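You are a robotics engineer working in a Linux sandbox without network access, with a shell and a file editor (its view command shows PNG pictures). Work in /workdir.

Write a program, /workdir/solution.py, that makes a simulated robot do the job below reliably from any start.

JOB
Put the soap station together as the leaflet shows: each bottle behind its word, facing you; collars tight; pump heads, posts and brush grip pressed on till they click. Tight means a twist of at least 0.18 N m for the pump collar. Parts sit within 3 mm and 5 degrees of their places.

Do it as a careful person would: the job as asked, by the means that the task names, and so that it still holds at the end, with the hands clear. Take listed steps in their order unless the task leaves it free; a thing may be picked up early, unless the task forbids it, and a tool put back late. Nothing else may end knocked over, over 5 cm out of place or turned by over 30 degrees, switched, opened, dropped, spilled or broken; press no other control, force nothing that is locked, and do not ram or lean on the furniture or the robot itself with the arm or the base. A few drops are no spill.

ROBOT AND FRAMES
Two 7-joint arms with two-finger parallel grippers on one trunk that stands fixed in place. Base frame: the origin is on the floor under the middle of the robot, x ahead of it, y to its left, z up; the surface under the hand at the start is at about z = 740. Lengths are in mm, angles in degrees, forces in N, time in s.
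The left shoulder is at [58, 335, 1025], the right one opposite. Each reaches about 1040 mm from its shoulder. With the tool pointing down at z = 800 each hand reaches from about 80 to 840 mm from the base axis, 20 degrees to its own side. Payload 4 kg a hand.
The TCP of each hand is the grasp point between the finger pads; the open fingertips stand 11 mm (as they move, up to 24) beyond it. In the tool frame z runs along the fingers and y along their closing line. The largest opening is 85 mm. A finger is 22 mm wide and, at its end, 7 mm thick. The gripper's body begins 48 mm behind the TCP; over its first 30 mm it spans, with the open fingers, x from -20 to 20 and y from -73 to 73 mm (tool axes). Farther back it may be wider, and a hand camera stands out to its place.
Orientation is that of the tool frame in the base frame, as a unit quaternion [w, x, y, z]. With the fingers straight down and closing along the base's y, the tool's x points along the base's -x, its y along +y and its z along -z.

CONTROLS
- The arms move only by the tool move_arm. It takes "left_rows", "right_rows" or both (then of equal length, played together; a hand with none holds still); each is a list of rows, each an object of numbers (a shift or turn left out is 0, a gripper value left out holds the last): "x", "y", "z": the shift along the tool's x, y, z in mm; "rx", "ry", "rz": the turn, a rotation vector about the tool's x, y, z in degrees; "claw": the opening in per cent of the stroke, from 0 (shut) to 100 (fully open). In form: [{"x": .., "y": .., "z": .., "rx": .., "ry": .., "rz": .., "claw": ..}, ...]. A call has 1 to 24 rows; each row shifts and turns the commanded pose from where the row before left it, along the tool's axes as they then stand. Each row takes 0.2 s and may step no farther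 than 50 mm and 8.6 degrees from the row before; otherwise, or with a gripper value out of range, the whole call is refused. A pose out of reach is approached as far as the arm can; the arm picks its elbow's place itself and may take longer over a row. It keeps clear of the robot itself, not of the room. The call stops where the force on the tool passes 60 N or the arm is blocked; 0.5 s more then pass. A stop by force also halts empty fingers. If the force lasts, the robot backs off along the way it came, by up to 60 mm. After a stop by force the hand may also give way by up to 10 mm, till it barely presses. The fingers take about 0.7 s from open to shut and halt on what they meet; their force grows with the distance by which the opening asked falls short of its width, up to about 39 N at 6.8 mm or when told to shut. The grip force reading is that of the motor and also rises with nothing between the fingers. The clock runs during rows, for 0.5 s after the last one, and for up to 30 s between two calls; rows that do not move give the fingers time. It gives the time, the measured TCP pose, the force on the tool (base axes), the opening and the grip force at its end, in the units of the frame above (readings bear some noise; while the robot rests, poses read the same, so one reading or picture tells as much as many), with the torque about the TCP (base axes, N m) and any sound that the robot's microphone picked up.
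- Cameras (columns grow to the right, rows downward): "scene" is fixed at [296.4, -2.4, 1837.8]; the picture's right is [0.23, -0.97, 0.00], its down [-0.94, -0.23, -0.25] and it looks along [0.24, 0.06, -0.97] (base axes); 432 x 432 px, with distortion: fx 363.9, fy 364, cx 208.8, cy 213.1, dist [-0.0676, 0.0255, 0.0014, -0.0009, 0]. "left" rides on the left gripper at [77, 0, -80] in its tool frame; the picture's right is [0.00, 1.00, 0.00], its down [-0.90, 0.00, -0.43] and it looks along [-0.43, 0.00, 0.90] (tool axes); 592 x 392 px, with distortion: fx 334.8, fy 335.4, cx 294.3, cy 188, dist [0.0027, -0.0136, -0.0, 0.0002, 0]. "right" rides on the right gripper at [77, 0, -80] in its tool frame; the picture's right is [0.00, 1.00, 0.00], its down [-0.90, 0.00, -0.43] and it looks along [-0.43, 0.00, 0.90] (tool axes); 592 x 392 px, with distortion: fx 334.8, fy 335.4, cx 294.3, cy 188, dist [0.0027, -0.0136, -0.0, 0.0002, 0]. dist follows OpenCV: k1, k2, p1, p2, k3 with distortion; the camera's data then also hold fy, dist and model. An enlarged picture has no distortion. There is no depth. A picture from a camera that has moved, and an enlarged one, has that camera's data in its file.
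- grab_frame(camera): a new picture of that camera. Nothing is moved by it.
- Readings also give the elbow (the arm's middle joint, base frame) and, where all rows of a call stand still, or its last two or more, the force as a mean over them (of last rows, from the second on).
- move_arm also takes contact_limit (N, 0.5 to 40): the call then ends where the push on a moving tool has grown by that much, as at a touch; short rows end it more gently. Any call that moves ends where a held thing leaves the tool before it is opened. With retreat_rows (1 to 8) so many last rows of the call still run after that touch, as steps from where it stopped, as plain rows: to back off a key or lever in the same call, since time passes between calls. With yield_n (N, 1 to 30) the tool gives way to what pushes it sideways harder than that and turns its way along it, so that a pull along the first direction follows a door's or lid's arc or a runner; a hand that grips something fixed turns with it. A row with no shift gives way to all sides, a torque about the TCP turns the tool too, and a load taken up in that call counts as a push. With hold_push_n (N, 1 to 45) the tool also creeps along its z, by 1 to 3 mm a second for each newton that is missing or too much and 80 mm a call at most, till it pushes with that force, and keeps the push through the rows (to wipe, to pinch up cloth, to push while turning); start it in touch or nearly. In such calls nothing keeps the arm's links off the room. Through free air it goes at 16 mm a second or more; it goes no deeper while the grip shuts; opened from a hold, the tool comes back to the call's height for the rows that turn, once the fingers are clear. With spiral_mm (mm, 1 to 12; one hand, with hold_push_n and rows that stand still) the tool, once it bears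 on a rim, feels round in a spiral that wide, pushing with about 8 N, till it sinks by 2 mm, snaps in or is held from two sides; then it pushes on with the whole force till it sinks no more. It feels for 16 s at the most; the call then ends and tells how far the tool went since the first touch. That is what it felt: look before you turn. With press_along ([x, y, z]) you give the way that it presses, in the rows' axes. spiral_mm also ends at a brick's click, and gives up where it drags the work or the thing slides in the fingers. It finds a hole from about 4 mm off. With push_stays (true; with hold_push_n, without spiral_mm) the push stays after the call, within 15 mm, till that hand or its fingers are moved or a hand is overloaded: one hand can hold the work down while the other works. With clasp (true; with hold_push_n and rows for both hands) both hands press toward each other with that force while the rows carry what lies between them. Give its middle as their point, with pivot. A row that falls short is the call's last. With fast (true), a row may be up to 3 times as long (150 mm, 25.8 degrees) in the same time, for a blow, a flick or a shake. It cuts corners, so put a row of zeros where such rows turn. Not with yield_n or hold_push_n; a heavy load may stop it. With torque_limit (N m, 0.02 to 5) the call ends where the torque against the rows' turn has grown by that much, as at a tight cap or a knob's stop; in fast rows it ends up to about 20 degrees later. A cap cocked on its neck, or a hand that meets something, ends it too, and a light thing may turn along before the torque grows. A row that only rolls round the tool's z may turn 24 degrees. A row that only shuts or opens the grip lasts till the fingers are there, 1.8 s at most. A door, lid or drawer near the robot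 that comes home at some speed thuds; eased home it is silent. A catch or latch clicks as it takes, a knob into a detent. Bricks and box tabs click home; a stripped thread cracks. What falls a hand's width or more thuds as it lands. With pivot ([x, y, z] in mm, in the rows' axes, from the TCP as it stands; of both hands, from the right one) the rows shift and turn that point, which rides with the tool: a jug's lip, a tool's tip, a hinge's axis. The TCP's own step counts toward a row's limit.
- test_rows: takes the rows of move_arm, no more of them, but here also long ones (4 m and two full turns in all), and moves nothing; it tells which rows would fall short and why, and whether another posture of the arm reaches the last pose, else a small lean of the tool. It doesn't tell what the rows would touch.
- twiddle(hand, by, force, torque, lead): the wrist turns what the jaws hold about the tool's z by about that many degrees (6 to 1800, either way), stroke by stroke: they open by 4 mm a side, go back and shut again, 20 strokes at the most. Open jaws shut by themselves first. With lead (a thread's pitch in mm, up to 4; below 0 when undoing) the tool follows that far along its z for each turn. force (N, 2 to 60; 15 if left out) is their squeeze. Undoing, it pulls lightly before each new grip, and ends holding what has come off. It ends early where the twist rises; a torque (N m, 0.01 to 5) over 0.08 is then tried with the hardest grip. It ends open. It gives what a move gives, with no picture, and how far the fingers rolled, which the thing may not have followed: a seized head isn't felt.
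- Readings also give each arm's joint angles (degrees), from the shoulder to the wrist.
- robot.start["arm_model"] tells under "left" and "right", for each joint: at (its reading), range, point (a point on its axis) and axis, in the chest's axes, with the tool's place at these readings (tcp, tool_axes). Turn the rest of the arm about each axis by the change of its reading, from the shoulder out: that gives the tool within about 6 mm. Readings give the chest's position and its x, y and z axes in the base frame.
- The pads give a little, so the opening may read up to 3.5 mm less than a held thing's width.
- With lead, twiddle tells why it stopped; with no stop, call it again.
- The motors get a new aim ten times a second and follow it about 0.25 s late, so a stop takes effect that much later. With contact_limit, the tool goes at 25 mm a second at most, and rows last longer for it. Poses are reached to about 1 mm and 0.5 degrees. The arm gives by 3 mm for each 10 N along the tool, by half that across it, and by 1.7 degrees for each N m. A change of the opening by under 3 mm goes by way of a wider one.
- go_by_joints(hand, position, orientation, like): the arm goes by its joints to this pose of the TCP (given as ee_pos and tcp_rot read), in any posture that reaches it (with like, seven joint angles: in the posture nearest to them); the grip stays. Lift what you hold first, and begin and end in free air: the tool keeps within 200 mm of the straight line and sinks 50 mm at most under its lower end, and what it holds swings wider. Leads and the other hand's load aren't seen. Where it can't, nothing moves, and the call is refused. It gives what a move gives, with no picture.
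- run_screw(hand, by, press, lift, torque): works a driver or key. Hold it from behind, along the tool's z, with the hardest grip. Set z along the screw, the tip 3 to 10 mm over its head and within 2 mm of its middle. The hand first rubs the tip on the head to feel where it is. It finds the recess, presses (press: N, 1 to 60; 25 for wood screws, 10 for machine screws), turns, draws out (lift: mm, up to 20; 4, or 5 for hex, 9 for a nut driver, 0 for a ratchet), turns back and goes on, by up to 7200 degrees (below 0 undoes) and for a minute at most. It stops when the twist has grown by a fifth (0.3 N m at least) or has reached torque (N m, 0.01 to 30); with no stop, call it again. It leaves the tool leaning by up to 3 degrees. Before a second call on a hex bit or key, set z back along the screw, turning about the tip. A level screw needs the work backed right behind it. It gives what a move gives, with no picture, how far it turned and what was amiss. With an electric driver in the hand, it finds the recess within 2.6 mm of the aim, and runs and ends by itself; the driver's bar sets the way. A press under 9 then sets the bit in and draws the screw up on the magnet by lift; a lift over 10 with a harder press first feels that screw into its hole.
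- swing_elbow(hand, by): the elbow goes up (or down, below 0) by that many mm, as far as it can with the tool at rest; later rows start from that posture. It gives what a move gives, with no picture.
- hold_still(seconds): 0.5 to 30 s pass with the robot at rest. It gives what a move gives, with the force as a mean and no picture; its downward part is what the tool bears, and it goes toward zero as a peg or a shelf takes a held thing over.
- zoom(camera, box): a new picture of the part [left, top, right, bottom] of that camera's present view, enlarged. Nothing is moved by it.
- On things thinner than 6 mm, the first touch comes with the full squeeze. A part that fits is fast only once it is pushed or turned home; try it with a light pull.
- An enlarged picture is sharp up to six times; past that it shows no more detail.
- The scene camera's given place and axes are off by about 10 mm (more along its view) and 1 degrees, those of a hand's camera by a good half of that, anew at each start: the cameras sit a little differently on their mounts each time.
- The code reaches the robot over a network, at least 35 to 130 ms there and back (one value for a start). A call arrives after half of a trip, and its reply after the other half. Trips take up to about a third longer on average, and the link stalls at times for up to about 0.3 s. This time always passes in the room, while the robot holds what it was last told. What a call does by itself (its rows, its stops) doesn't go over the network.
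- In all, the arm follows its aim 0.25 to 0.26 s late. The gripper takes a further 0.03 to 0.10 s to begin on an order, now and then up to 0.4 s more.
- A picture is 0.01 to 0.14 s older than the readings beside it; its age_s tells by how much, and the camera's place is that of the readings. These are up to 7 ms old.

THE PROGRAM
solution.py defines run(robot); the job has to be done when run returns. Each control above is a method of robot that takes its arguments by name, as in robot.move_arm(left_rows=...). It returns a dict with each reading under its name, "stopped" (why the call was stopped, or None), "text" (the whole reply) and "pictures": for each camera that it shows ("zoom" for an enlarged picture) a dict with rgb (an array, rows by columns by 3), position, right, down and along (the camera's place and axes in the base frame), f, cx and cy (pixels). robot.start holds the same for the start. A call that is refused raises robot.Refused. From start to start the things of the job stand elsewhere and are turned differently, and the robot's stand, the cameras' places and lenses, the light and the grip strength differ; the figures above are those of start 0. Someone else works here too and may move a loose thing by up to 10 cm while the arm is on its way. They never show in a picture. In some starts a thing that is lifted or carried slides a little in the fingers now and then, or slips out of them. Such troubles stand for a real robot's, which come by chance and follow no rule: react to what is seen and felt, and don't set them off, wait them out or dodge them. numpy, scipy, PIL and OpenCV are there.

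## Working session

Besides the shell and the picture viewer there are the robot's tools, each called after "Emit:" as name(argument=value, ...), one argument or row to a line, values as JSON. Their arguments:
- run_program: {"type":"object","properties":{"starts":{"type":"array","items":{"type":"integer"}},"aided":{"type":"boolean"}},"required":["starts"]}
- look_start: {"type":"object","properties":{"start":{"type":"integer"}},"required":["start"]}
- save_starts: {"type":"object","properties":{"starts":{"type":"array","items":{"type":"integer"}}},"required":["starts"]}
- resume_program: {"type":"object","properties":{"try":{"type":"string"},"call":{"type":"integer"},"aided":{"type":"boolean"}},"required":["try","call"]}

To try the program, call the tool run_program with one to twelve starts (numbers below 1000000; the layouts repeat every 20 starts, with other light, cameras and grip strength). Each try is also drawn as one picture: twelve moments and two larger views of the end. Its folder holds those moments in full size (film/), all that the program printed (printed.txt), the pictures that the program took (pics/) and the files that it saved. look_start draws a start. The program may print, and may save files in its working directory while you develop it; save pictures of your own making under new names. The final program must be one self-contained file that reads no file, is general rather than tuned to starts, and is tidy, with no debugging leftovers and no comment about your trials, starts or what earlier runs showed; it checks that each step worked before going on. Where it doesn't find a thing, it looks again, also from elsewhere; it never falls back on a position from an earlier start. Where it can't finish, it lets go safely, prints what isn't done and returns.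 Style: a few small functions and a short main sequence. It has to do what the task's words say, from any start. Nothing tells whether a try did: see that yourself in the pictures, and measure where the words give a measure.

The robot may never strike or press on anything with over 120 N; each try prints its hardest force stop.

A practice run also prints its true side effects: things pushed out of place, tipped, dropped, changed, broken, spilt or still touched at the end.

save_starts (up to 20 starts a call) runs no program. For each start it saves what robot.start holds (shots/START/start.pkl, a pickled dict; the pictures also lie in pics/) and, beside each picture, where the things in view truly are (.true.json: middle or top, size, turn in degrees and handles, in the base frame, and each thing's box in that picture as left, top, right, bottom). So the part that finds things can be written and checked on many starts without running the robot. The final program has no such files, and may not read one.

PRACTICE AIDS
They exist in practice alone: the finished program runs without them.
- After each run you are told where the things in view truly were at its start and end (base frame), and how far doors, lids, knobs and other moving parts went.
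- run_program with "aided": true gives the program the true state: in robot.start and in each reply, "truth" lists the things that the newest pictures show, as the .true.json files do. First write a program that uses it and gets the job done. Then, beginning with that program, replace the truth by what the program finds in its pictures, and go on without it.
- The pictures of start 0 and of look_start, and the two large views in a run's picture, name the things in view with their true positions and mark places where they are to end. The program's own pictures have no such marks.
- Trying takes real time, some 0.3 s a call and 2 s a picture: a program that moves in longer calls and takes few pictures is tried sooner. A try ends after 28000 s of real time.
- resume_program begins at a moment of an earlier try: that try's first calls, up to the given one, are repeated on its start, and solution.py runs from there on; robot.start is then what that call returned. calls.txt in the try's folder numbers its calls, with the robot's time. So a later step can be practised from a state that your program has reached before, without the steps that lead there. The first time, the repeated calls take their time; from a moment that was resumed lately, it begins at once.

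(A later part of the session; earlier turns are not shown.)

View /tmp/m1.png

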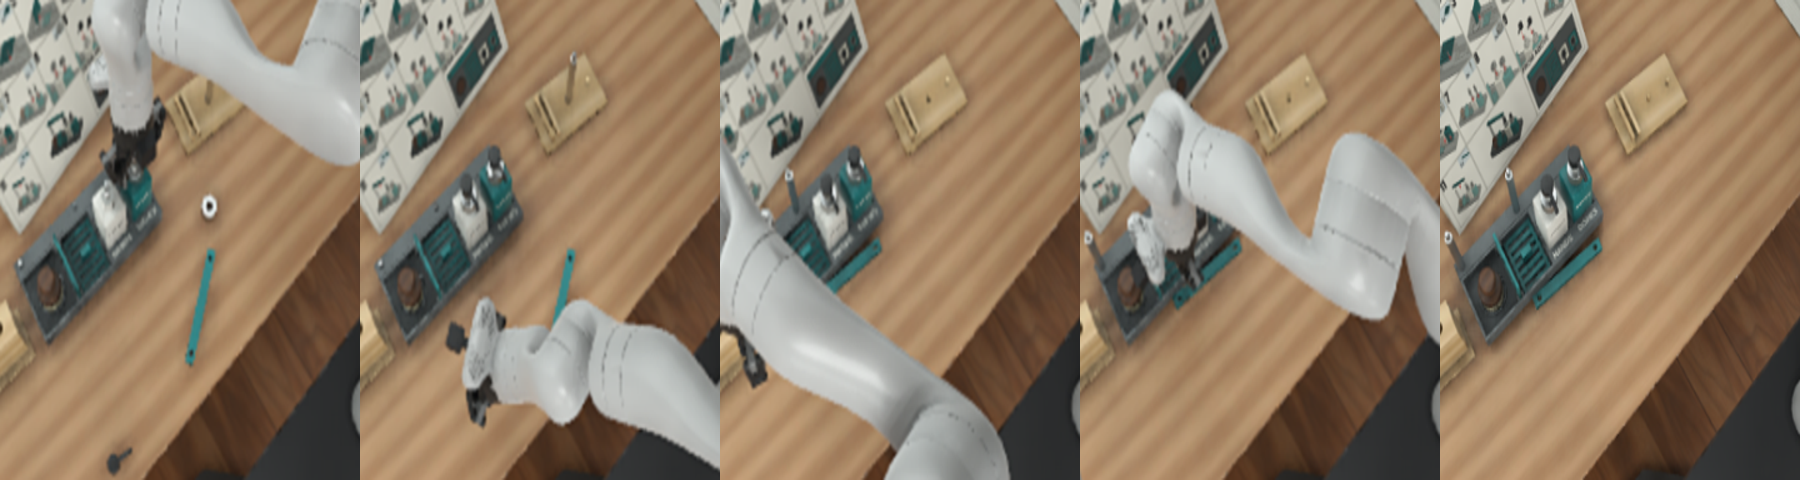

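```bash
cd /workdir && ls && ls src dev keep && cat final.sh && wc -l src/* && grep -n "end_grips" -n src/*.py
```

```text
build.sh
dev
final.sh
keep
mont.py
pics
runs
shots
solution.py
src
start0
dev:
C.pkl
ba.py
basefit.py
cal0.pkl
cal20.pkl
cal22.pkl
cal23.pkl
cal29.pkl
cal34.pkl
cal39.pkl
cases.txt
drops.py
dv.py
e1.py
e2.py
e3.py
e4.py
e5.py
e6.py
edge.py
ev.sh
fits.py
geo.py
lastv.py
layouts.py
lg.py
lib0.py
lib1.py
lint.py
pics.py
rect.py
show.py
slides.py
sub.py
sv.py
t1.py
t10.py
t11.py
t12.py
t13.py
t14.py
t15.py
t16.py
t17.py
t18.py
t19.py
t2.py
t20.py
t21.py
t22.py
t23.py
t24.py
t25.py
t26.py
t3.py
t4.py
t5.py
t6.py
t7.py
t8.py
t9.py
x1.py
xdrop.py
xhem.py
xhem2.py
xlib.py
xspoil.py

keep:
solution_033.py
src_022
src_027
src_031
src_032

src:
a_shapes.py
b_parts.py
c_see.py
d_find.py
e_arm.py
f_bench.py
g_plan.py
h_job.py
z_dev.py
#!/bin/bash
# the program without the development log
cd /workdir; cat src/[a-y]_*.py | grep -vE '^\s*log(_\w+)?\(' > solution.py; wc -l solution.py
  190 src/a_shapes.py
  170 src/b_parts.py
  166 src/c_see.py
  102 src/d_find.py
  168 src/e_arm.py
  269 src/f_bench.py
  177 src/g_plan.py
  334 src/h_job.py
   33 src/z_dev.py
 1609 total
src/b_parts.py:9:    grips        places to hold it; spare_grips are more for when it has fallen, end_grips for when it is hemmed in
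src/b_parts.py:18:    def __init__(self, *solids, colours, grips, spare_grips=(), end_grips=(), period=0, holder=0, rests=((0, 0),),
src/b_parts.py:22:        self.grips, self.spare_grips, self.end_grips = grips, list(spare_grips), list(end_grips)
src/b_parts.py:51:            end_grips=[grip for width, at in ((5, (0, -62.6)), (5, (-30, -62.6)), (31, (-30, 49.6)))
src/b_parts.py:68:              spare_grips=places(16, [58]) + places(5.4, [35]), end_grips=places(9, [104]) + places(5.4, [15, -2]),
src/b_parts.py:80:            spare_grips=places(15, [45, 10]), end_grips=places(15, [86, -7]) + places(8, [105]),
src/b_parts.py:84:            end_grips=[grip for x in (-70, -35, 35, 70) for grip in places(18, [2.5], ALONG, (x, 0))])
src/g_plan.py:44:    grips = kind.grips + kind.spare_grips * (not thing.upright) + kind.end_grips * cramped
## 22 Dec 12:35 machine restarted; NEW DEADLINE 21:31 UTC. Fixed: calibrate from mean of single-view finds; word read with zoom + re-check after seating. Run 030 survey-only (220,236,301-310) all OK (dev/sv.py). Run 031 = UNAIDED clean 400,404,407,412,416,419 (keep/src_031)
Run 031: 5/6 (404: 'held thing left the tool' not treated as Lost)
go() resumes after stale 'left the tool'. Run 032 = aided logged 421,422,423,426,428,429,430,433,434,435,437,438
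Run 032 (aided 404,421,422,426,428,429,430,433,434,435,437,438): 12/12 OK; keep/src_032
a4b4f476068f431e9b17d31d6e6c976b  solution.py
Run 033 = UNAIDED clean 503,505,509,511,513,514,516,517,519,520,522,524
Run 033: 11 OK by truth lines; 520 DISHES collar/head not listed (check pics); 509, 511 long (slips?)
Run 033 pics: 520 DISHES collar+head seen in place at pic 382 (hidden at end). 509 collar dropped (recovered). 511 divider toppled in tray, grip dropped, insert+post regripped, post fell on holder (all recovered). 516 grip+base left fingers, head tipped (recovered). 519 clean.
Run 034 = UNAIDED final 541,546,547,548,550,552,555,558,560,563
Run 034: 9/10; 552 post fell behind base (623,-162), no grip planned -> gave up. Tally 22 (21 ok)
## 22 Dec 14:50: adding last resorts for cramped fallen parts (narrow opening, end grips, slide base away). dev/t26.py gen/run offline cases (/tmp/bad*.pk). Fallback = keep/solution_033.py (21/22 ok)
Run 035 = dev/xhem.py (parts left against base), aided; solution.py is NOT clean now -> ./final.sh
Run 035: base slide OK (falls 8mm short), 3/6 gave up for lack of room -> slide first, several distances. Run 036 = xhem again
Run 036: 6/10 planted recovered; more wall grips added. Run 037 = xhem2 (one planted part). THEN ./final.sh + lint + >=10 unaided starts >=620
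```

```bash
cd /workdir && diff -r keep/src_032 src | head -300
```

```text
diff -r keep/src_032/b_parts.py src/b_parts.py
9c9
<     grips        places to hold it; spare_grips are more of them, for when it has fallen
---
>     grips        places to hold it; spare_grips are more for when it has fallen, end_grips for when it is hemmed in
18,19c18,19
<     def __init__(self, *solids, colours, grips, spare_grips=(), period=0, holder=0, rests=((0, 0),), propped=(),
<                  entry=0, click=False, worded=False):
---
>     def __init__(self, *solids, colours, grips, spare_grips=(), end_grips=(), period=0, holder=0, rests=((0, 0),),
>                  propped=(), entry=0, click=False, worded=False):
22c22
<         self.grips, self.spare_grips = grips, spare_grips
---
>         self.grips, self.spare_grips, self.end_grips = grips, list(spare_grips), list(end_grips)
50c50,52
<             colours="grey", period=360, grips=places(5, [14], ACROSS, (22.5, -4)))
---
>             colours="grey", period=360, grips=places(5, [14], ACROSS, (22.5, -4)),
>             end_grips=[grip for width, at in ((5, (0, -62.6)), (5, (-30, -62.6)), (31, (-30, 49.6)))
>                        for grip in places(width, [21], ALONG, at)])
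66c68,69
<               spare_grips=places(16, [58]) + places(5.4, [35]), rests=[(83.4, 0)], propped=[(68, 0), (102, 0)])
---
>               spare_grips=places(16, [58]) + places(5.4, [35]), end_grips=places(9, [104]) + places(5.4, [15, -2]),
>               rests=[(83.4, 0)], propped=[(68, 0), (102, 0)])
77c80,81
<             spare_grips=places(15, [45, 10]), rests=[LYING], propped=[(72, 0), (105, 0)])
---
>             spare_grips=places(15, [45, 10]), end_grips=places(15, [86, -7]) + places(8, [105]),
>             rests=[LYING], propped=[(72, 0), (105, 0)])
79c83,84
<             colours="teal", period=180, entry=13, grips=places(18, [2.5], ALONG))
---
>             colours="teal", period=180, entry=13, grips=places(18, [2.5], ALONG),
>             end_grips=[grip for x in (-70, -35, 35, 70) for grip in places(18, [2.5], ALONG, (x, 0))])
97a103,104
>     """A shape in a pose. Its riders are the things that are mounted on it."""
> 
99c106,111
<         self.kind, self.T = kind, T
---
>         self.kind, self.T, self.riders = kind, T, []
> 
>     def shift(self, T):
>         for rider in self.riders:
>             rider.T = T @ inv(self.T) @ rider.T
>         self.T = T
diff -r keep/src_032/e_arm.py src/e_arm.py
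60c60
<             self.load.T = self.T @ self.held
---
>             self.load.shift(self.T @ self.held)
159c159
<                 self.load.T = self.T @ self.held
---
>                 self.load.shift(self.T @ self.held)
diff -r keep/src_032/f_bench.py src/f_bench.py
23,28d22
<     def shift(self, thing, T):
<         """Note a thing's new pose; what is mounted on the base goes with it."""
<         for part in self.mounted * (thing is self.base):
<             part.T = T @ inv(thing.T) @ part.T
<         thing.T = T
< 
148a143
>     bench.mounted = bench.base.riders
236c231
<     parts = [part for part in bench.loose + bench.mounted * (thing is not bench.base) if part is not thing]
---
>     parts = [part for part in bench.loose + bench.mounted if part not in (thing, *thing.riders)]
248c243
<     kind, others = thing.kind, bench.things(thing, *bench.mounted * (thing is bench.base))
---
>     kind, others = thing.kind, bench.things(thing, *thing.riders)
270c265
<             bench.shift(thing, T)
---
>             thing.shift(T)
diff -r keep/src_032/g_plan.py src/g_plan.py
5c5
< SPARE_TAKING, SPARE_LEAVING = 16, 10
---
> SPARE_TAKING, SPARE_CRAMPED, SPARE_LEAVING = 16, 7, 10
9c9
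<     """A way to move a thing to a goal: the arm, the tool's pose in the thing's frame, and the width there."""
---
>     """A way to move a thing to a goal.
11,12c11,15
<     def __init__(self, arm, thing, hold, width, goal):
<         self.arm, self.thing, self.hold, self.width, self.goal = arm, thing, hold, width, goal
---
>     hold is the tool's pose in the thing's frame, width the thing's width there, opening that of the coming fingers.
>     """
> 
>     def __init__(self, arm, thing, hold, width, opening, goal):
>         self.arm, self.thing, self.hold, self.width, self.opening, self.goal = arm, thing, hold, width, opening, goal
33c36
<     return (all(thing.distance(apply(T, pad * (1, side, 1))).min() < 1 for side in (1, -1))
---
>     return (all(thing.distance(apply(T, pad * (1, side, 1))).min() < min(1, width / 14) for side in (1, -1))
38c41
< def holds(kind, up, steepest):
---
> def holds(kind, up, steepest, cramped):
41c44,45
<     grips, foot, found = kind.grips if thing.upright else [*kind.grips, *kind.spare_grips], thing.skin[:, 2].min(), []
---
>     grips = kind.grips + kind.spare_grips * (not thing.upright) + kind.end_grips * cramped
>     foot, found = thing.skin[:, 2].min(), []
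58c62
< def ways_to_carry(bench, thing, goals, steepest=62, lifted=True):
---
> def ways_to_carry(bench, thing, goals, steepest=62, lifted=True, cramped=False):
60c64
<     top, known = bench.top(thing), {}
---
>     top, spare, known = bench.top(thing), SPARE_CRAMPED if cramped else SPARE_TAKING, {}
62c66
<     def cramp(T, opening):
---
>     def cramp(T, opening, *but):
66c70
<             gap = open_hand.gap(bench.things(thing)) if open_hand.skin[:, 2].min() > TABLE + 1 else 0
---
>             gap = open_hand.gap(bench.things(thing, *but)) if open_hand.skin[:, 2].min() > TABLE + 1 else 0
71c75
<     for (hold, width), arm in itertools.product(holds(thing.kind, up, steepest), bench.arms):
---
>     for (hold, width), arm in itertools.product(holds(thing.kind, up, steepest, cramped), bench.arms):
73c77
<         if arm.strain(start) == np.inf or cramp(start, width + SPARE_TAKING) == np.inf:
---
>         if arm.strain(start) == np.inf or cramp(start, width + spare) == np.inf:
74a79
>         lever = cramped * norm(apply(hold, (0, 0, fingertip(width))) - thing.kind.middle)
79,80c84,85
<             if cost < np.inf and cramp(end, width + SPARE_LEAVING) < np.inf:
<                 cost += cramp(start, width + SPARE_TAKING) + cramp(end, width + SPARE_LEAVING)
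---
>             if cost < np.inf and cramp(end, width + SPARE_LEAVING, *thing.riders) < np.inf:
>                 cost += cramp(start, width + spare) + cramp(end, width + SPARE_LEAVING, *thing.riders) + lever / 15
82c87
<                 yield cost + 0.1 * (arm is not bench.active), Carry(arm, thing, hold, width, goal), high
---
>                 yield cost + 0.1 * (arm is not bench.active), Carry(arm, thing, hold, width, width + spare, goal), high
85c90
< def plan(bench, things, goals, steepest=62, lifted=True):
---
> def plan(bench, things, goals, steepest=62, lifted=True, cramped=False):
87c92
<     ways = [way for thing in things for way in ways_to_carry(bench, thing, goals, steepest, lifted)]
---
>     ways = [way for thing in things for way in ways_to_carry(bench, thing, goals, steepest, lifted, cramped)]
122c127
< def plan_aside(bench, thing, near, keep_off=(), onward=()):
---
> def plan_aside(bench, thing, near, keep_off=(), onward=(), cramped=False):
134c139
<             carry = plan(bench, [thing], goals)
---
>             carry = plan(bench, [thing], goals, cramped=cramped)
137a143,158
> 
> 
> def plan_retreat(bench, part):
>     """Where a hand can slide the base to get it away from a part on the table, or None if that is of no use."""
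>     base, ways = bench.base, []
>     fixtures = [thing for thing in bench.things(base, part, *base.riders) if thing in bench.fixed or thing.kind.holder]
>     before = clearance(part.skin, [Thing(FOOTPRINT, base.T)], 50)
>     for far, way in itertools.product((20, 45, 70), range(0, 360, 30)):
>         ground = Thing(FOOTPRINT, base.T @ pose(yaw=way) @ pose((far, 0, 0), -way))
>         after = clearance(part.skin, [ground], 50)
>         gain = after.mean() - before.mean() - far / 10
>         fits = bench.spots.real.min() + 40 < ground.T[0, 3] < 690 and ground.gap(fixtures) > 4
>         if fits and gain > 4 and after.min() > before.min() - 1 and part.skin[:, 2].min() < TABLE + 6:
>             ways.append((gain - 10 * (ground.gap(set(bench.loose) - {part}) < 8), ground.T))
>     ways.sort(key=lambda way: -way[0])
>     return next((T for _, T in ways if any(ways_to_carry(bench, base, [T], 62, False, bool(base.riders)))), None)
diff -r keep/src_032/h_job.py src/h_job.py
13c13
<         bench.shift(thing, seen.T)
---
>         thing.shift(seen.T)
20c20
<     bench.travel(arm, hover(thing.T @ carry.hold, thing), opening=carry.width + SPARE_TAKING)
---
>     bench.travel(arm, hover(thing.T @ carry.hold, thing), opening=carry.opening)
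209c209
<     carry = plan(bench, [thing], [goal], lifted=False)
---
>     carry = plan(bench, [thing], [goal], lifted=False, cramped=bool(thing.riders))
211c211
<         raise Unfinished("I can't reach a part to turn it")
---
>         raise Unfinished("I can't reach a part to shift it")
221c221
<     thing.T = pose((*thing.T[:2, 3], goal[2, 3]), yaw_of(thing.T))
---
>     thing.shift(pose((*thing.T[:2, 3], goal[2, 3]), yaw_of(thing.T)))
243a244,254
> def make_room(bench, part):
>     """Put a neighbour of the part aside, or else slide the base away from it; tell if anything could be done."""
>     surroundings = Thing(Shape(disc(part.kind.span + 40, 0, 99)), pose((*part.skin.mean(0)[:2], TABLE)))
>     if not clear(bench, [surroundings], part):
>         return True
>     retreat = plan_retreat(bench, part)
>     if retreat is not None and clear(bench, [Thing(FOOTPRINT, retreat)], part):
>         shift_to(bench, bench.base, retreat, 0, 4)
>     return retreat is not None
> 
> 
254,258c265,268
<     carry = plan_aside(bench, parts[0], pose((430, goals[0][1, 3] / 2, TABLE)), onward=goals)
<     surroundings = Thing(Shape(disc(kind.span + 40, 0, 99)), pose((*parts[0].skin.mean(0)[:2], TABLE)))
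<     if not carry and not clear(bench, [surroundings], parts[0]):
<         return False
<     put_aside(bench, carry)
---
>     near = pose((430, goals[0][1, 3] / 2, TABLE))
>     carry = plan_aside(bench, parts[0], near, onward=goals)
>     if carry or not make_room(bench, parts[0]):
>         put_aside(bench, carry or plan_aside(bench, parts[0], near, onward=goals, cramped=True))
```

```bash
cd /workdir && cat src/a_shapes.py src/b_parts.py
```

```text
"""Put the soap station together with two arms and their hand cameras.

Every thing is a small solid model. The models are matched to the pictures to find the things,
and the same models give the clearance for choosing grasps. Lengths are mm, angles degrees.
"""
import functools
import itertools

import cv2
import numpy as np
from numpy.linalg import inv, norm
from scipy.spatial.transform import Rotation

TABLE = 740.0


class Unfinished(Exception):
    """A step can't be done."""


# ---------------------------------------------------------------- poses

def pose(at=(0, 0, 0), yaw=0.0, pitch=0.0):
    cy, sy, cp, sp = (f(np.radians(a)) for a in (yaw, pitch) for f in (np.cos, np.sin))
    return np.array([[cy * cp, -sy, cy * sp, at[0]], [sy * cp, cy, sy * sp, at[1]],
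                     [-sp, 0, cp, at[2]], [0, 0, 0, 1]])


def nudge(step):
    """The pose of a shift and a rotation vector, six numbers."""
    T = pose(step[:3])
    T[:3, :3] = Rotation.from_rotvec(step[3:], degrees=True).as_matrix()
    return T


def step_of(T):
    return np.r_[T[:3, 3], Rotation.from_matrix(T[:3, :3]).as_rotvec(degrees=True)]


def apply(T, points):
    return np.asarray(points, float) @ T[:3, :3].T + T[:3, 3]


def raised(T, height):
    return pose((0, 0, height)) @ T


def yaw_of(T):
    return np.degrees(np.arctan2(-T[0, 1], T[1, 1]))


def lean_of(T):
    """The angle between the pose's z axis and the upward vertical."""
    return np.degrees(np.arccos(T[2, 2].clip(-1, 1)))


def wrap(angle):
    return (angle + 180) % 360 - 180


# ---------------------------------------------------------------- shapes

def box(x0, x1, y0, y1, z0, z1, corner=0.0, fillet=0.0):
    return (x0 + x1) / 2, (y0 + y1) / 2, (x1 - x0) / 2, (y1 - y0) / 2, z0, z1, corner, fillet, 1


def disc(radius, z0, z1, x=0.0, y=0.0, fillet=0.0):
    return x, y, radius, radius, z0, z1, radius, fillet, 1


def cut(solid):
    """The solid as a hollow, open at the top."""
    return *solid[:-1], -1


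def bore(solid):
    """The solid as a hollow, open at the foot."""
    return *solid[:-1], -2


def outline(x, y, a, b, corner, spacing):
    """Points round a rounded rectangle, with their outward normals."""
    points, normals = [], []
    for quarter, (along, across) in enumerate([(b, a), (a, b)] * 2):
        count = int(np.ceil(2 * (along - corner) / spacing))
        side = np.c_[np.full(count, across), (along - corner) * ((2 * np.arange(count) + 1) / count - 1)]
        arc = max(5, int(1.6 * corner / spacing)) if corner > 2 else 1
        angles = (np.arange(arc) + 0.5) * np.pi / 2 / arc
        fan = np.c_[np.cos(angles), np.sin(angles)]
        turn = pose(yaw=90 * quarter)[:2, :2].T
        points.append(np.r_[side, [across - corner, along - corner] + corner * fan] @ turn + (x, y))
        normals.append(np.r_[np.tile([1, 0], (count, 1)), fan] @ turn)
    return np.concatenate(points), np.concatenate(normals)


def hoops(solid):
    """Rings of points round the solid, from its foot to its top."""
    ring = outline(*solid[:4], solid[6], 14)[0]
    heights = np.linspace(solid[4], solid[5], int((solid[5] - solid[4]) / 20) + 2)
    return np.array([np.c_[ring, np.full(len(ring), z)] for z in heights])


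def rounded(a, b, radius):
    """Signed distance from a rounded corner, given those from its two faces."""
    a, b = a + radius, b + radius
    return np.hypot(np.maximum(a, 0), np.maximum(b, 0)) + np.minimum(np.maximum(a, b), 0) - radius


class Shape:
    """Upright rounded boxes, added and cut in their order. The origin is the middle of the foot."""

    def __init__(self, *solids):
        self.solids = np.array(solids, float)
        self.spacing = 2 + self.solids[:, 2:4].max() / 50
        self.outlines = [outline(*s[:4], s[6], self.spacing) for s in self.solids]
        self.hoops = [hoops(solid) for solid in self.solids if solid[8] > 0]
        self.skin = np.concatenate([stack.reshape(-1, 3) for stack in self.hoops])
        self.radius = norm(self.skin[:, :2], axis=1).max()
        self.height = self.skin[:, 2].max()
        self.middle = (self.skin.min(0) + self.skin.max(0)) / 2
        self.span = norm(self.skin - self.middle, axis=1).max()

    def distance(self, points):
        """Signed distance of the points from the surface."""
        x, y, a, b, z0, z1, corner, fillet, sign = self.solids.T[:, :, None]
        flat = rounded(abs(points[:, 0] - x) - a, abs(points[:, 1] - y) - b, corner)
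        below, above = z0 - points[:, 2] - 1e3 * (sign == -2), points[:, 2] - z1 - 1e3 * (sign == -1)
        whole = rounded(flat, np.maximum(below, above), fillet)
        total = np.inf
        for each, added in zip(whole, sign[:, 0] > 0):
            total = np.minimum(total, each) if added else np.maximum(total, -each)
        return total

    def edges(self, eye):
        """Rims and contours as they may show from eye: points and their directions."""
        points, directions = [], []
        for solid, (ring, normal) in zip(self.solids, self.outlines):
            z0, z1, _, fillet = solid[4:8]
            facing = ((eye[:2] - ring) * normal).sum(1)
            for z, up in ((z1, 1), (z0, -1)):
                slope = np.arctan(-up * facing / (eye[2] - z))
                keep = slope > -0.1 if fillet > 1.5 else np.ones(len(ring), bool)
                slope = np.where(slope > 0, slope, np.pi / 4 * (fillet <= 1.5))
                rim = np.c_[ring - fillet * (1 - np.cos(slope))[:, None] * normal,
                            z - up * fillet * (1 - np.sin(slope))]
                points.append(rim[keep])
                directions.append(np.c_[-normal[:, 1], normal[:, 0], 0 * slope][keep])
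            heights = np.arange(z0 + fillet + 2, z1 - fillet - 1, self.spacing)
            for spot in self.contour(solid, eye):
                points.append(np.c_[np.tile(spot, (len(heights), 1)), heights])
                directions.append(np.tile([0, 0, 1], (len(heights), 1)))
        return np.concatenate(points), np.concatenate(directions)

    @staticmethod
    def contour(solid, eye):
        """The two spots of a solid's outline that rays from eye just touch."""
        middle, corner = solid[:2], solid[6]
        hubs = middle + (solid[2:4] - corner) * [[1, 1], [1, -1], [-1, -1], [-1, 1]]
        rays = (hubs - eye[:2]) @ [1, 1j]
        if (abs(eye[:2] - middle) < solid[2:4] + 1).all():
            return []
        spots = []
        for side in (1, -1):
            touch = rays * np.exp(1j * side * np.arcsin(corner / abs(rays)))
            k = np.argmax(side * np.angle(touch / rays.mean()))
            out = 1j * side * touch[k] / abs(touch[k])
            spots.append(hubs[k] + corner * np.array([out.real, out.imag]))
        return spots


def fingertip(opening):
    """How far the fingertips stand beyond the TCP."""
    return 24 - 57 * (1 - np.cos(np.arcsin(opening / 114 - 0.087)))


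def fingers(opening):
    """Both fingers with their links, as solids in the tool frame."""
    tip, half = fingertip(opening), opening / 2
    parts = [(11, half, half + 8, tip - 38, tip), (11, half + 5, half + 15, tip - 38, tip - 12),
             (13, half + 3, half + 21, tip - 46, tip - 36), (14, half + 3, half + 32, tip - 60, tip - 44),
             (19, 18 + half / 4, 42 + half * 0.75, tip - 70, tip - 58),
             (19, 18 + half / 4, 53 + half / 2, -75, tip - 70)]
    return [box(-x, x, *sorted((side * y0, side * y1)), z0, z1) for x, y0, y1, z0, z1 in parts for side in (1, -1)]


@functools.lru_cache(None)
def hand(opening):
    """The whole hand with camera and wrist, in the tool frame."""
    return Shape(*fingers(opening), box(-20, 20, -25, 25, -78, -48), box(-30, 30, -70, 70, -100, -75),
                 disc(45, -330, -90), box(52, 102, -23, 23, -110, -68))


# ---------------------------------------------------------------- the parts

class Kind(Shape):
    """A shape with all that is known about it.

    colours      its colours from the top down
    grips        places to hold it; spare_grips are more for when it has fallen, end_grips for when it is hemmed in
    period       the turn after which it looks the same, or 0 if it is round
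    holder       the height of its foot in its holder
    rests        the ways (lean, spin) to put it on the table, the best first; propped are other ways it may lie
    entry        how far above its seat it first meets its place
    click        it has to be pressed till it clicks
    worded       one face bears a word
    """

    def __init__(self, *solids, colours, grips, spare_grips=(), end_grips=(), period=0, holder=0, rests=((0, 0),),
                 propped=(), entry=0, click=False, worded=False):
        super().__init__(*solids)
        self.colours, self.period, self.holder = colours.split(), period, holder
        self.grips, self.spare_grips, self.end_grips = grips, list(spare_grips), list(end_grips)
        self.rests, self.propped, self.entry, self.click, self.worded = rests, propped, entry, click, worded

    def resting(self, lean=0, spin=0, level=0):
        """Its pose on a level above the table, spun about its axis and then tipped over by lean."""
        T = pose(pitch=lean) @ pose((0, 0, -self.height / 2), spin)
        return raised(T, TABLE + level - apply(T, self.skin)[:, 2].min())


def places(width, heights, yaws=range(0, 360, 20), at=(0, 0), roll=0):
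    """Places to hold a thing: the width there, and the pose that the fingertips reach, closing along its y."""
    return [(width, nudge((*at, height, roll, 0, 0)) @ pose(yaw=yaw)) for height in heights for yaw in yaws]


def bottle(colour):
    return Kind(box(-26, 26, -26, 26, 0, 94, corner=4, fillet=4), disc(12.5, 94, 110), cut(disc(9.5, 90, 110)),
                colours=colour, period=90, entry=22, worded=True,
                grips=places(52, [66], ALONG + ACROSS), spare_grips=places(52, [35, 5], ALONG + ACROSS),
                rests=[STANDING, LYING], propped=[(90, 20), (90, -20)])


ALONG, ACROSS = (0, 180), (90, 270)
STANDING, LYING, UPSIDE_DOWN = (0, 0), (90, 0), (180, 0)

BASE = Kind(box(-152, 152, -65, 65, 0, 34), cut(box(-147.5, 20.2, -60.2, 34.2, 12, 34)),
            cut(box(24.8, 79.3, -40.2, 14.2, 12, 34)), cut(box(91, 145.5, -40.2, 14.2, 12, 34)),
            disc(29.3, 12, 21, -105.2, -13), cut(disc(26, 12, 21, -105.2, -13)),
            disc(4, 34, 48, -138.1, 52), disc(4, 34, 48, 1.9, 52),
            colours="grey", period=360, grips=places(5, [14], ACROSS, (22.5, -4)),
            end_grips=[grip for width, at in ((5, (0, -62.6)), (5, (-30, -62.6)), (31, (-30, 49.6)))
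                       for grip in places(width, [21], ALONG, at)])
GRATE = Kind(box(-34, 34, -45, 45, 0, 6),
             *(cut(box(-28, 28, y - 2.8, y + 2.8, 0, 6)) for y in np.arange(-2.5, 3) * 13.7),
             box(-12, 12, -6, 6, 6, 28),
             colours="teal", period=180, entry=22, grips=places(24, [9], ACROSS))
DIVIDER = Kind(box(-3, 3, -46, 46, 0, 62),
               colours="teal", period=180, holder=12, entry=22, grips=places(6, [30], ACROSS),
               spare_grips=places(62, [31], ALONG, (0, 13), 90) + places(62, [31], ALONG, (0, -13), -90),
               rests=[(90, 90), LYING])
BRUSH = Kind(disc(24.5, 0, 18, fillet=1), disc(25, 18, 34, fillet=2), disc(5, 34, 43.5, fillet=1),
             colours="brown cream", entry=9, grips=places(50, [15]), rests=[STANDING, LYING, (153, 0)])
GRIP = Kind(disc(13, 0, 12), disc(18, 12, 32, fillet=5.7),
            colours="brown", entry=11, click=True, grips=places(36, [4]), rests=[STANDING, LYING, UPSIDE_DOWN])
WHITE, TEAL = bottle("white"), bottle("teal")
INSERT = Kind(disc(2.7, 0, 62), disc(8, 62, 86), disc(12.5, 86, 88), disc(7, 88, 102), disc(4.5, 102, 120),
              colours="steel", holder=10, entry=86, grips=places(14, [91]),
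              spare_grips=places(16, [58]) + places(5.4, [35]), end_grips=places(9, [104]) + places(5.4, [15, -2]),
              rests=[(83.4, 0)], propped=[(68, 0), (102, 0)])
COLLAR = Kind(disc(16.5, 0, 18, fillet=1), bore(disc(14, 0, 14.5)), cut(disc(7.7, 14.5, 18)),
              colours="steel", entry=42, grips=places(34, [2.5]), rests=[STANDING, LYING, UPSIDE_DOWN])
HEAD = Kind(disc(12.5, 0, 19, fillet=2), bore(disc(5, 0, 12)),
            box(-3, 3, -37.5, -11, 11, 17, corner=3, fillet=3), disc(3, 7, 13, y=-38.5, fillet=3),
            colours="black", period=360, entry=12, click=True,
            grips=places(25, [2.5], [*range(70, 111, 10), *range(250, 291, 10)]),
            spare_grips=places(53, [2.5], (15, 165, 195, 345), (0, -14.5)) + places(19, [9.5], ALONG, (0, 13), 90),
            rests=[STANDING, (29, 15), (29, 165), (90, 15), (90, 165), (90, -70), UPSIDE_DOWN])
POST = Kind(disc(7.5, 0, 105), disc(4, 105, 118),
            colours="steel", holder=12, entry=13, click=True, grips=places(15, [75]),
            spare_grips=places(15, [45, 10]), end_grips=places(15, [86, -7]) + places(8, [105]),
            rests=[LYING], propped=[(72, 0), (105, 0)])
RAIL = Kind(box(-83, 83, -9, 9, 0, 12, corner=2, fillet=1), cut(disc(4.5, 0, 12, -70)), cut(disc(4.5, 0, 12, 70)),
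            colours="teal", period=180, entry=13, grips=places(18, [2.5], ALONG),
            end_grips=[grip for x in (-70, -35, 35, 70) for grip in places(18, [2.5], ALONG, (x, 0))])

FOOTPRINT, TURNING_CIRCLE = Shape(BASE.solids[0]), Shape(disc(166, 0, 34))
HOLDER = Shape(box(-68, 68, -40, 40, 0, 8), box(-58, 58, -28, 28, 8, 96))
BOARD = Shape(box(-54, 117, -50, 50, 0, 12), box(-40, 40, -14, 14, 12, 26), box(74, 99, -46, 46, 12, 26))
LEAFLET = Shape(box(-2, 60, -215, 215, 0, 300))

# The leaflet's steps in their order: name, kind, and its seat in the frame of the base.
STEPS = [("sponge grate", GRATE, (-16.15, -13, 12)), ("sponge divider", DIVIDER, (-60, -13, 12)),
         ("brush head", BRUSH, (-105.2, -13, 12)), ("brush grip", GRIP, (-105.2, -13, 46)),
         ("HANDS bottle", WHITE, (52.1, -13, 12)), ("DISHES bottle", TEAL, (118.2, -13, 12)),
         ("DISHES insert", INSERT, (118.2, -13, 36)), ("HANDS insert", INSERT, (52.1, -13, 36)),
         ("DISHES collar", COLLAR, (118.2, -13, 114)), ("HANDS collar", COLLAR, (52.1, -13, 114)),
         ("DISHES pump head", HEAD, (118.2, -13, 144)), ("HANDS pump head", HEAD, (52.1, -13, 144)),
         ("left post", POST, (-138.1, 52, 34)), ("right post", POST, (1.9, 52, 34)),
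         ("cloth rail", RAIL, (-68.1, 52, 139))]


class Thing:
    """A shape in a pose. Its riders are the things that are mounted on it."""

    def __init__(self, kind, T):
        self.kind, self.T, self.riders = kind, T, []

    def shift(self, T):
        for rider in self.riders:
            rider.T = T @ inv(self.T) @ rider.T
        self.T = T

    @property
    def skin(self):
        return apply(self.T, self.kind.skin)

    @property
    def upright(self):
        return lean_of(self.T) < 30

    def distance(self, points):
        return self.kind.distance(apply(inv(self.T), points))

    def gap(self, others, most=30.0):
        """The room between this thing and the nearest of the others."""
        skin = self.skin
        for other in nearby(skin, others, most):
            most = min(most, other.distance(skin).min(), self.distance(other.skin).min())
        return most


def nearby(points, things, within):
    low, high = points.min(0, initial=1e4), points.max(0, initial=-1e4)
    for thing in things:
        middle = apply(thing.T, thing.kind.middle)
        if norm(middle - middle.clip(low, high)) < thing.kind.span + within:
            yield thing


def clearance(points, things, most=30.0):
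    """Distance of each point from the nearest of the things."""
    distances = [thing.distance(points) for thing in nearby(points, things, most)]
    return np.min([np.full(len(points), most), *distances], axis=0)


class Terrain:
    """A map of how high a point has to be to pass safely over the things, and over the floor between them."""

    def __init__(self, things, floor):
        heights = np.full((600, 600), floor + 18, np.float32)
        rings = [ring for thing in things for stack in thing.kind.hoops for ring in apply(thing.T, stack)]
        for ring in sorted(rings, key=lambda ring: ring[:, 2].max()):
            cv2.fillConvexPoly(heights, cv2.convexHull(self.cells(ring)), max(floor + 18, ring[:, 2].max() + 24))
        self.heights = cv2.dilate(heights, cv2.getStructuringElement(cv2.MORPH_ELLIPSE, (7, 7))).T
        self.crowding = cv2.blur(np.float32(self.heights > floor + 19), (25, 25))

    @staticmethod
    def cells(points):
        return np.int32(points[:, :2] / 4 + 300.5)

    def skim(self, poses, body, slope):
        """A cost that grows with length, height and crowding, and the poses as low as the body safely passes."""
        bodies, centres = [apply(T, body) for T in poses], np.array(poses)[:, :3, 3]
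        lifts = np.array([(self.heights[tuple(self.cells(points).T)] - points[:, 2]).max() for points in bodies])
        lifts[[0, -1]] = lifts[[0, -1]].clip(0)
        along = np.r_[0, np.cumsum(norm(np.diff(centres[:, :2], axis=0), axis=1))]
        lifts = (centres[:, 2] + lifts - slope * (abs(along[:, None] - along) - 20).clip(0)).max(1) - centres[:, 2]
        falls = lifts + [points[:, 2].min() - TABLE for points in bodies]
        risks = 30 + falls + 120 * self.crowding[tuple(self.cells(centres).T)]
        return risks[1:] @ np.diff(along), [raised(T, lift) for T, lift in zip(poses, lifts)]
```

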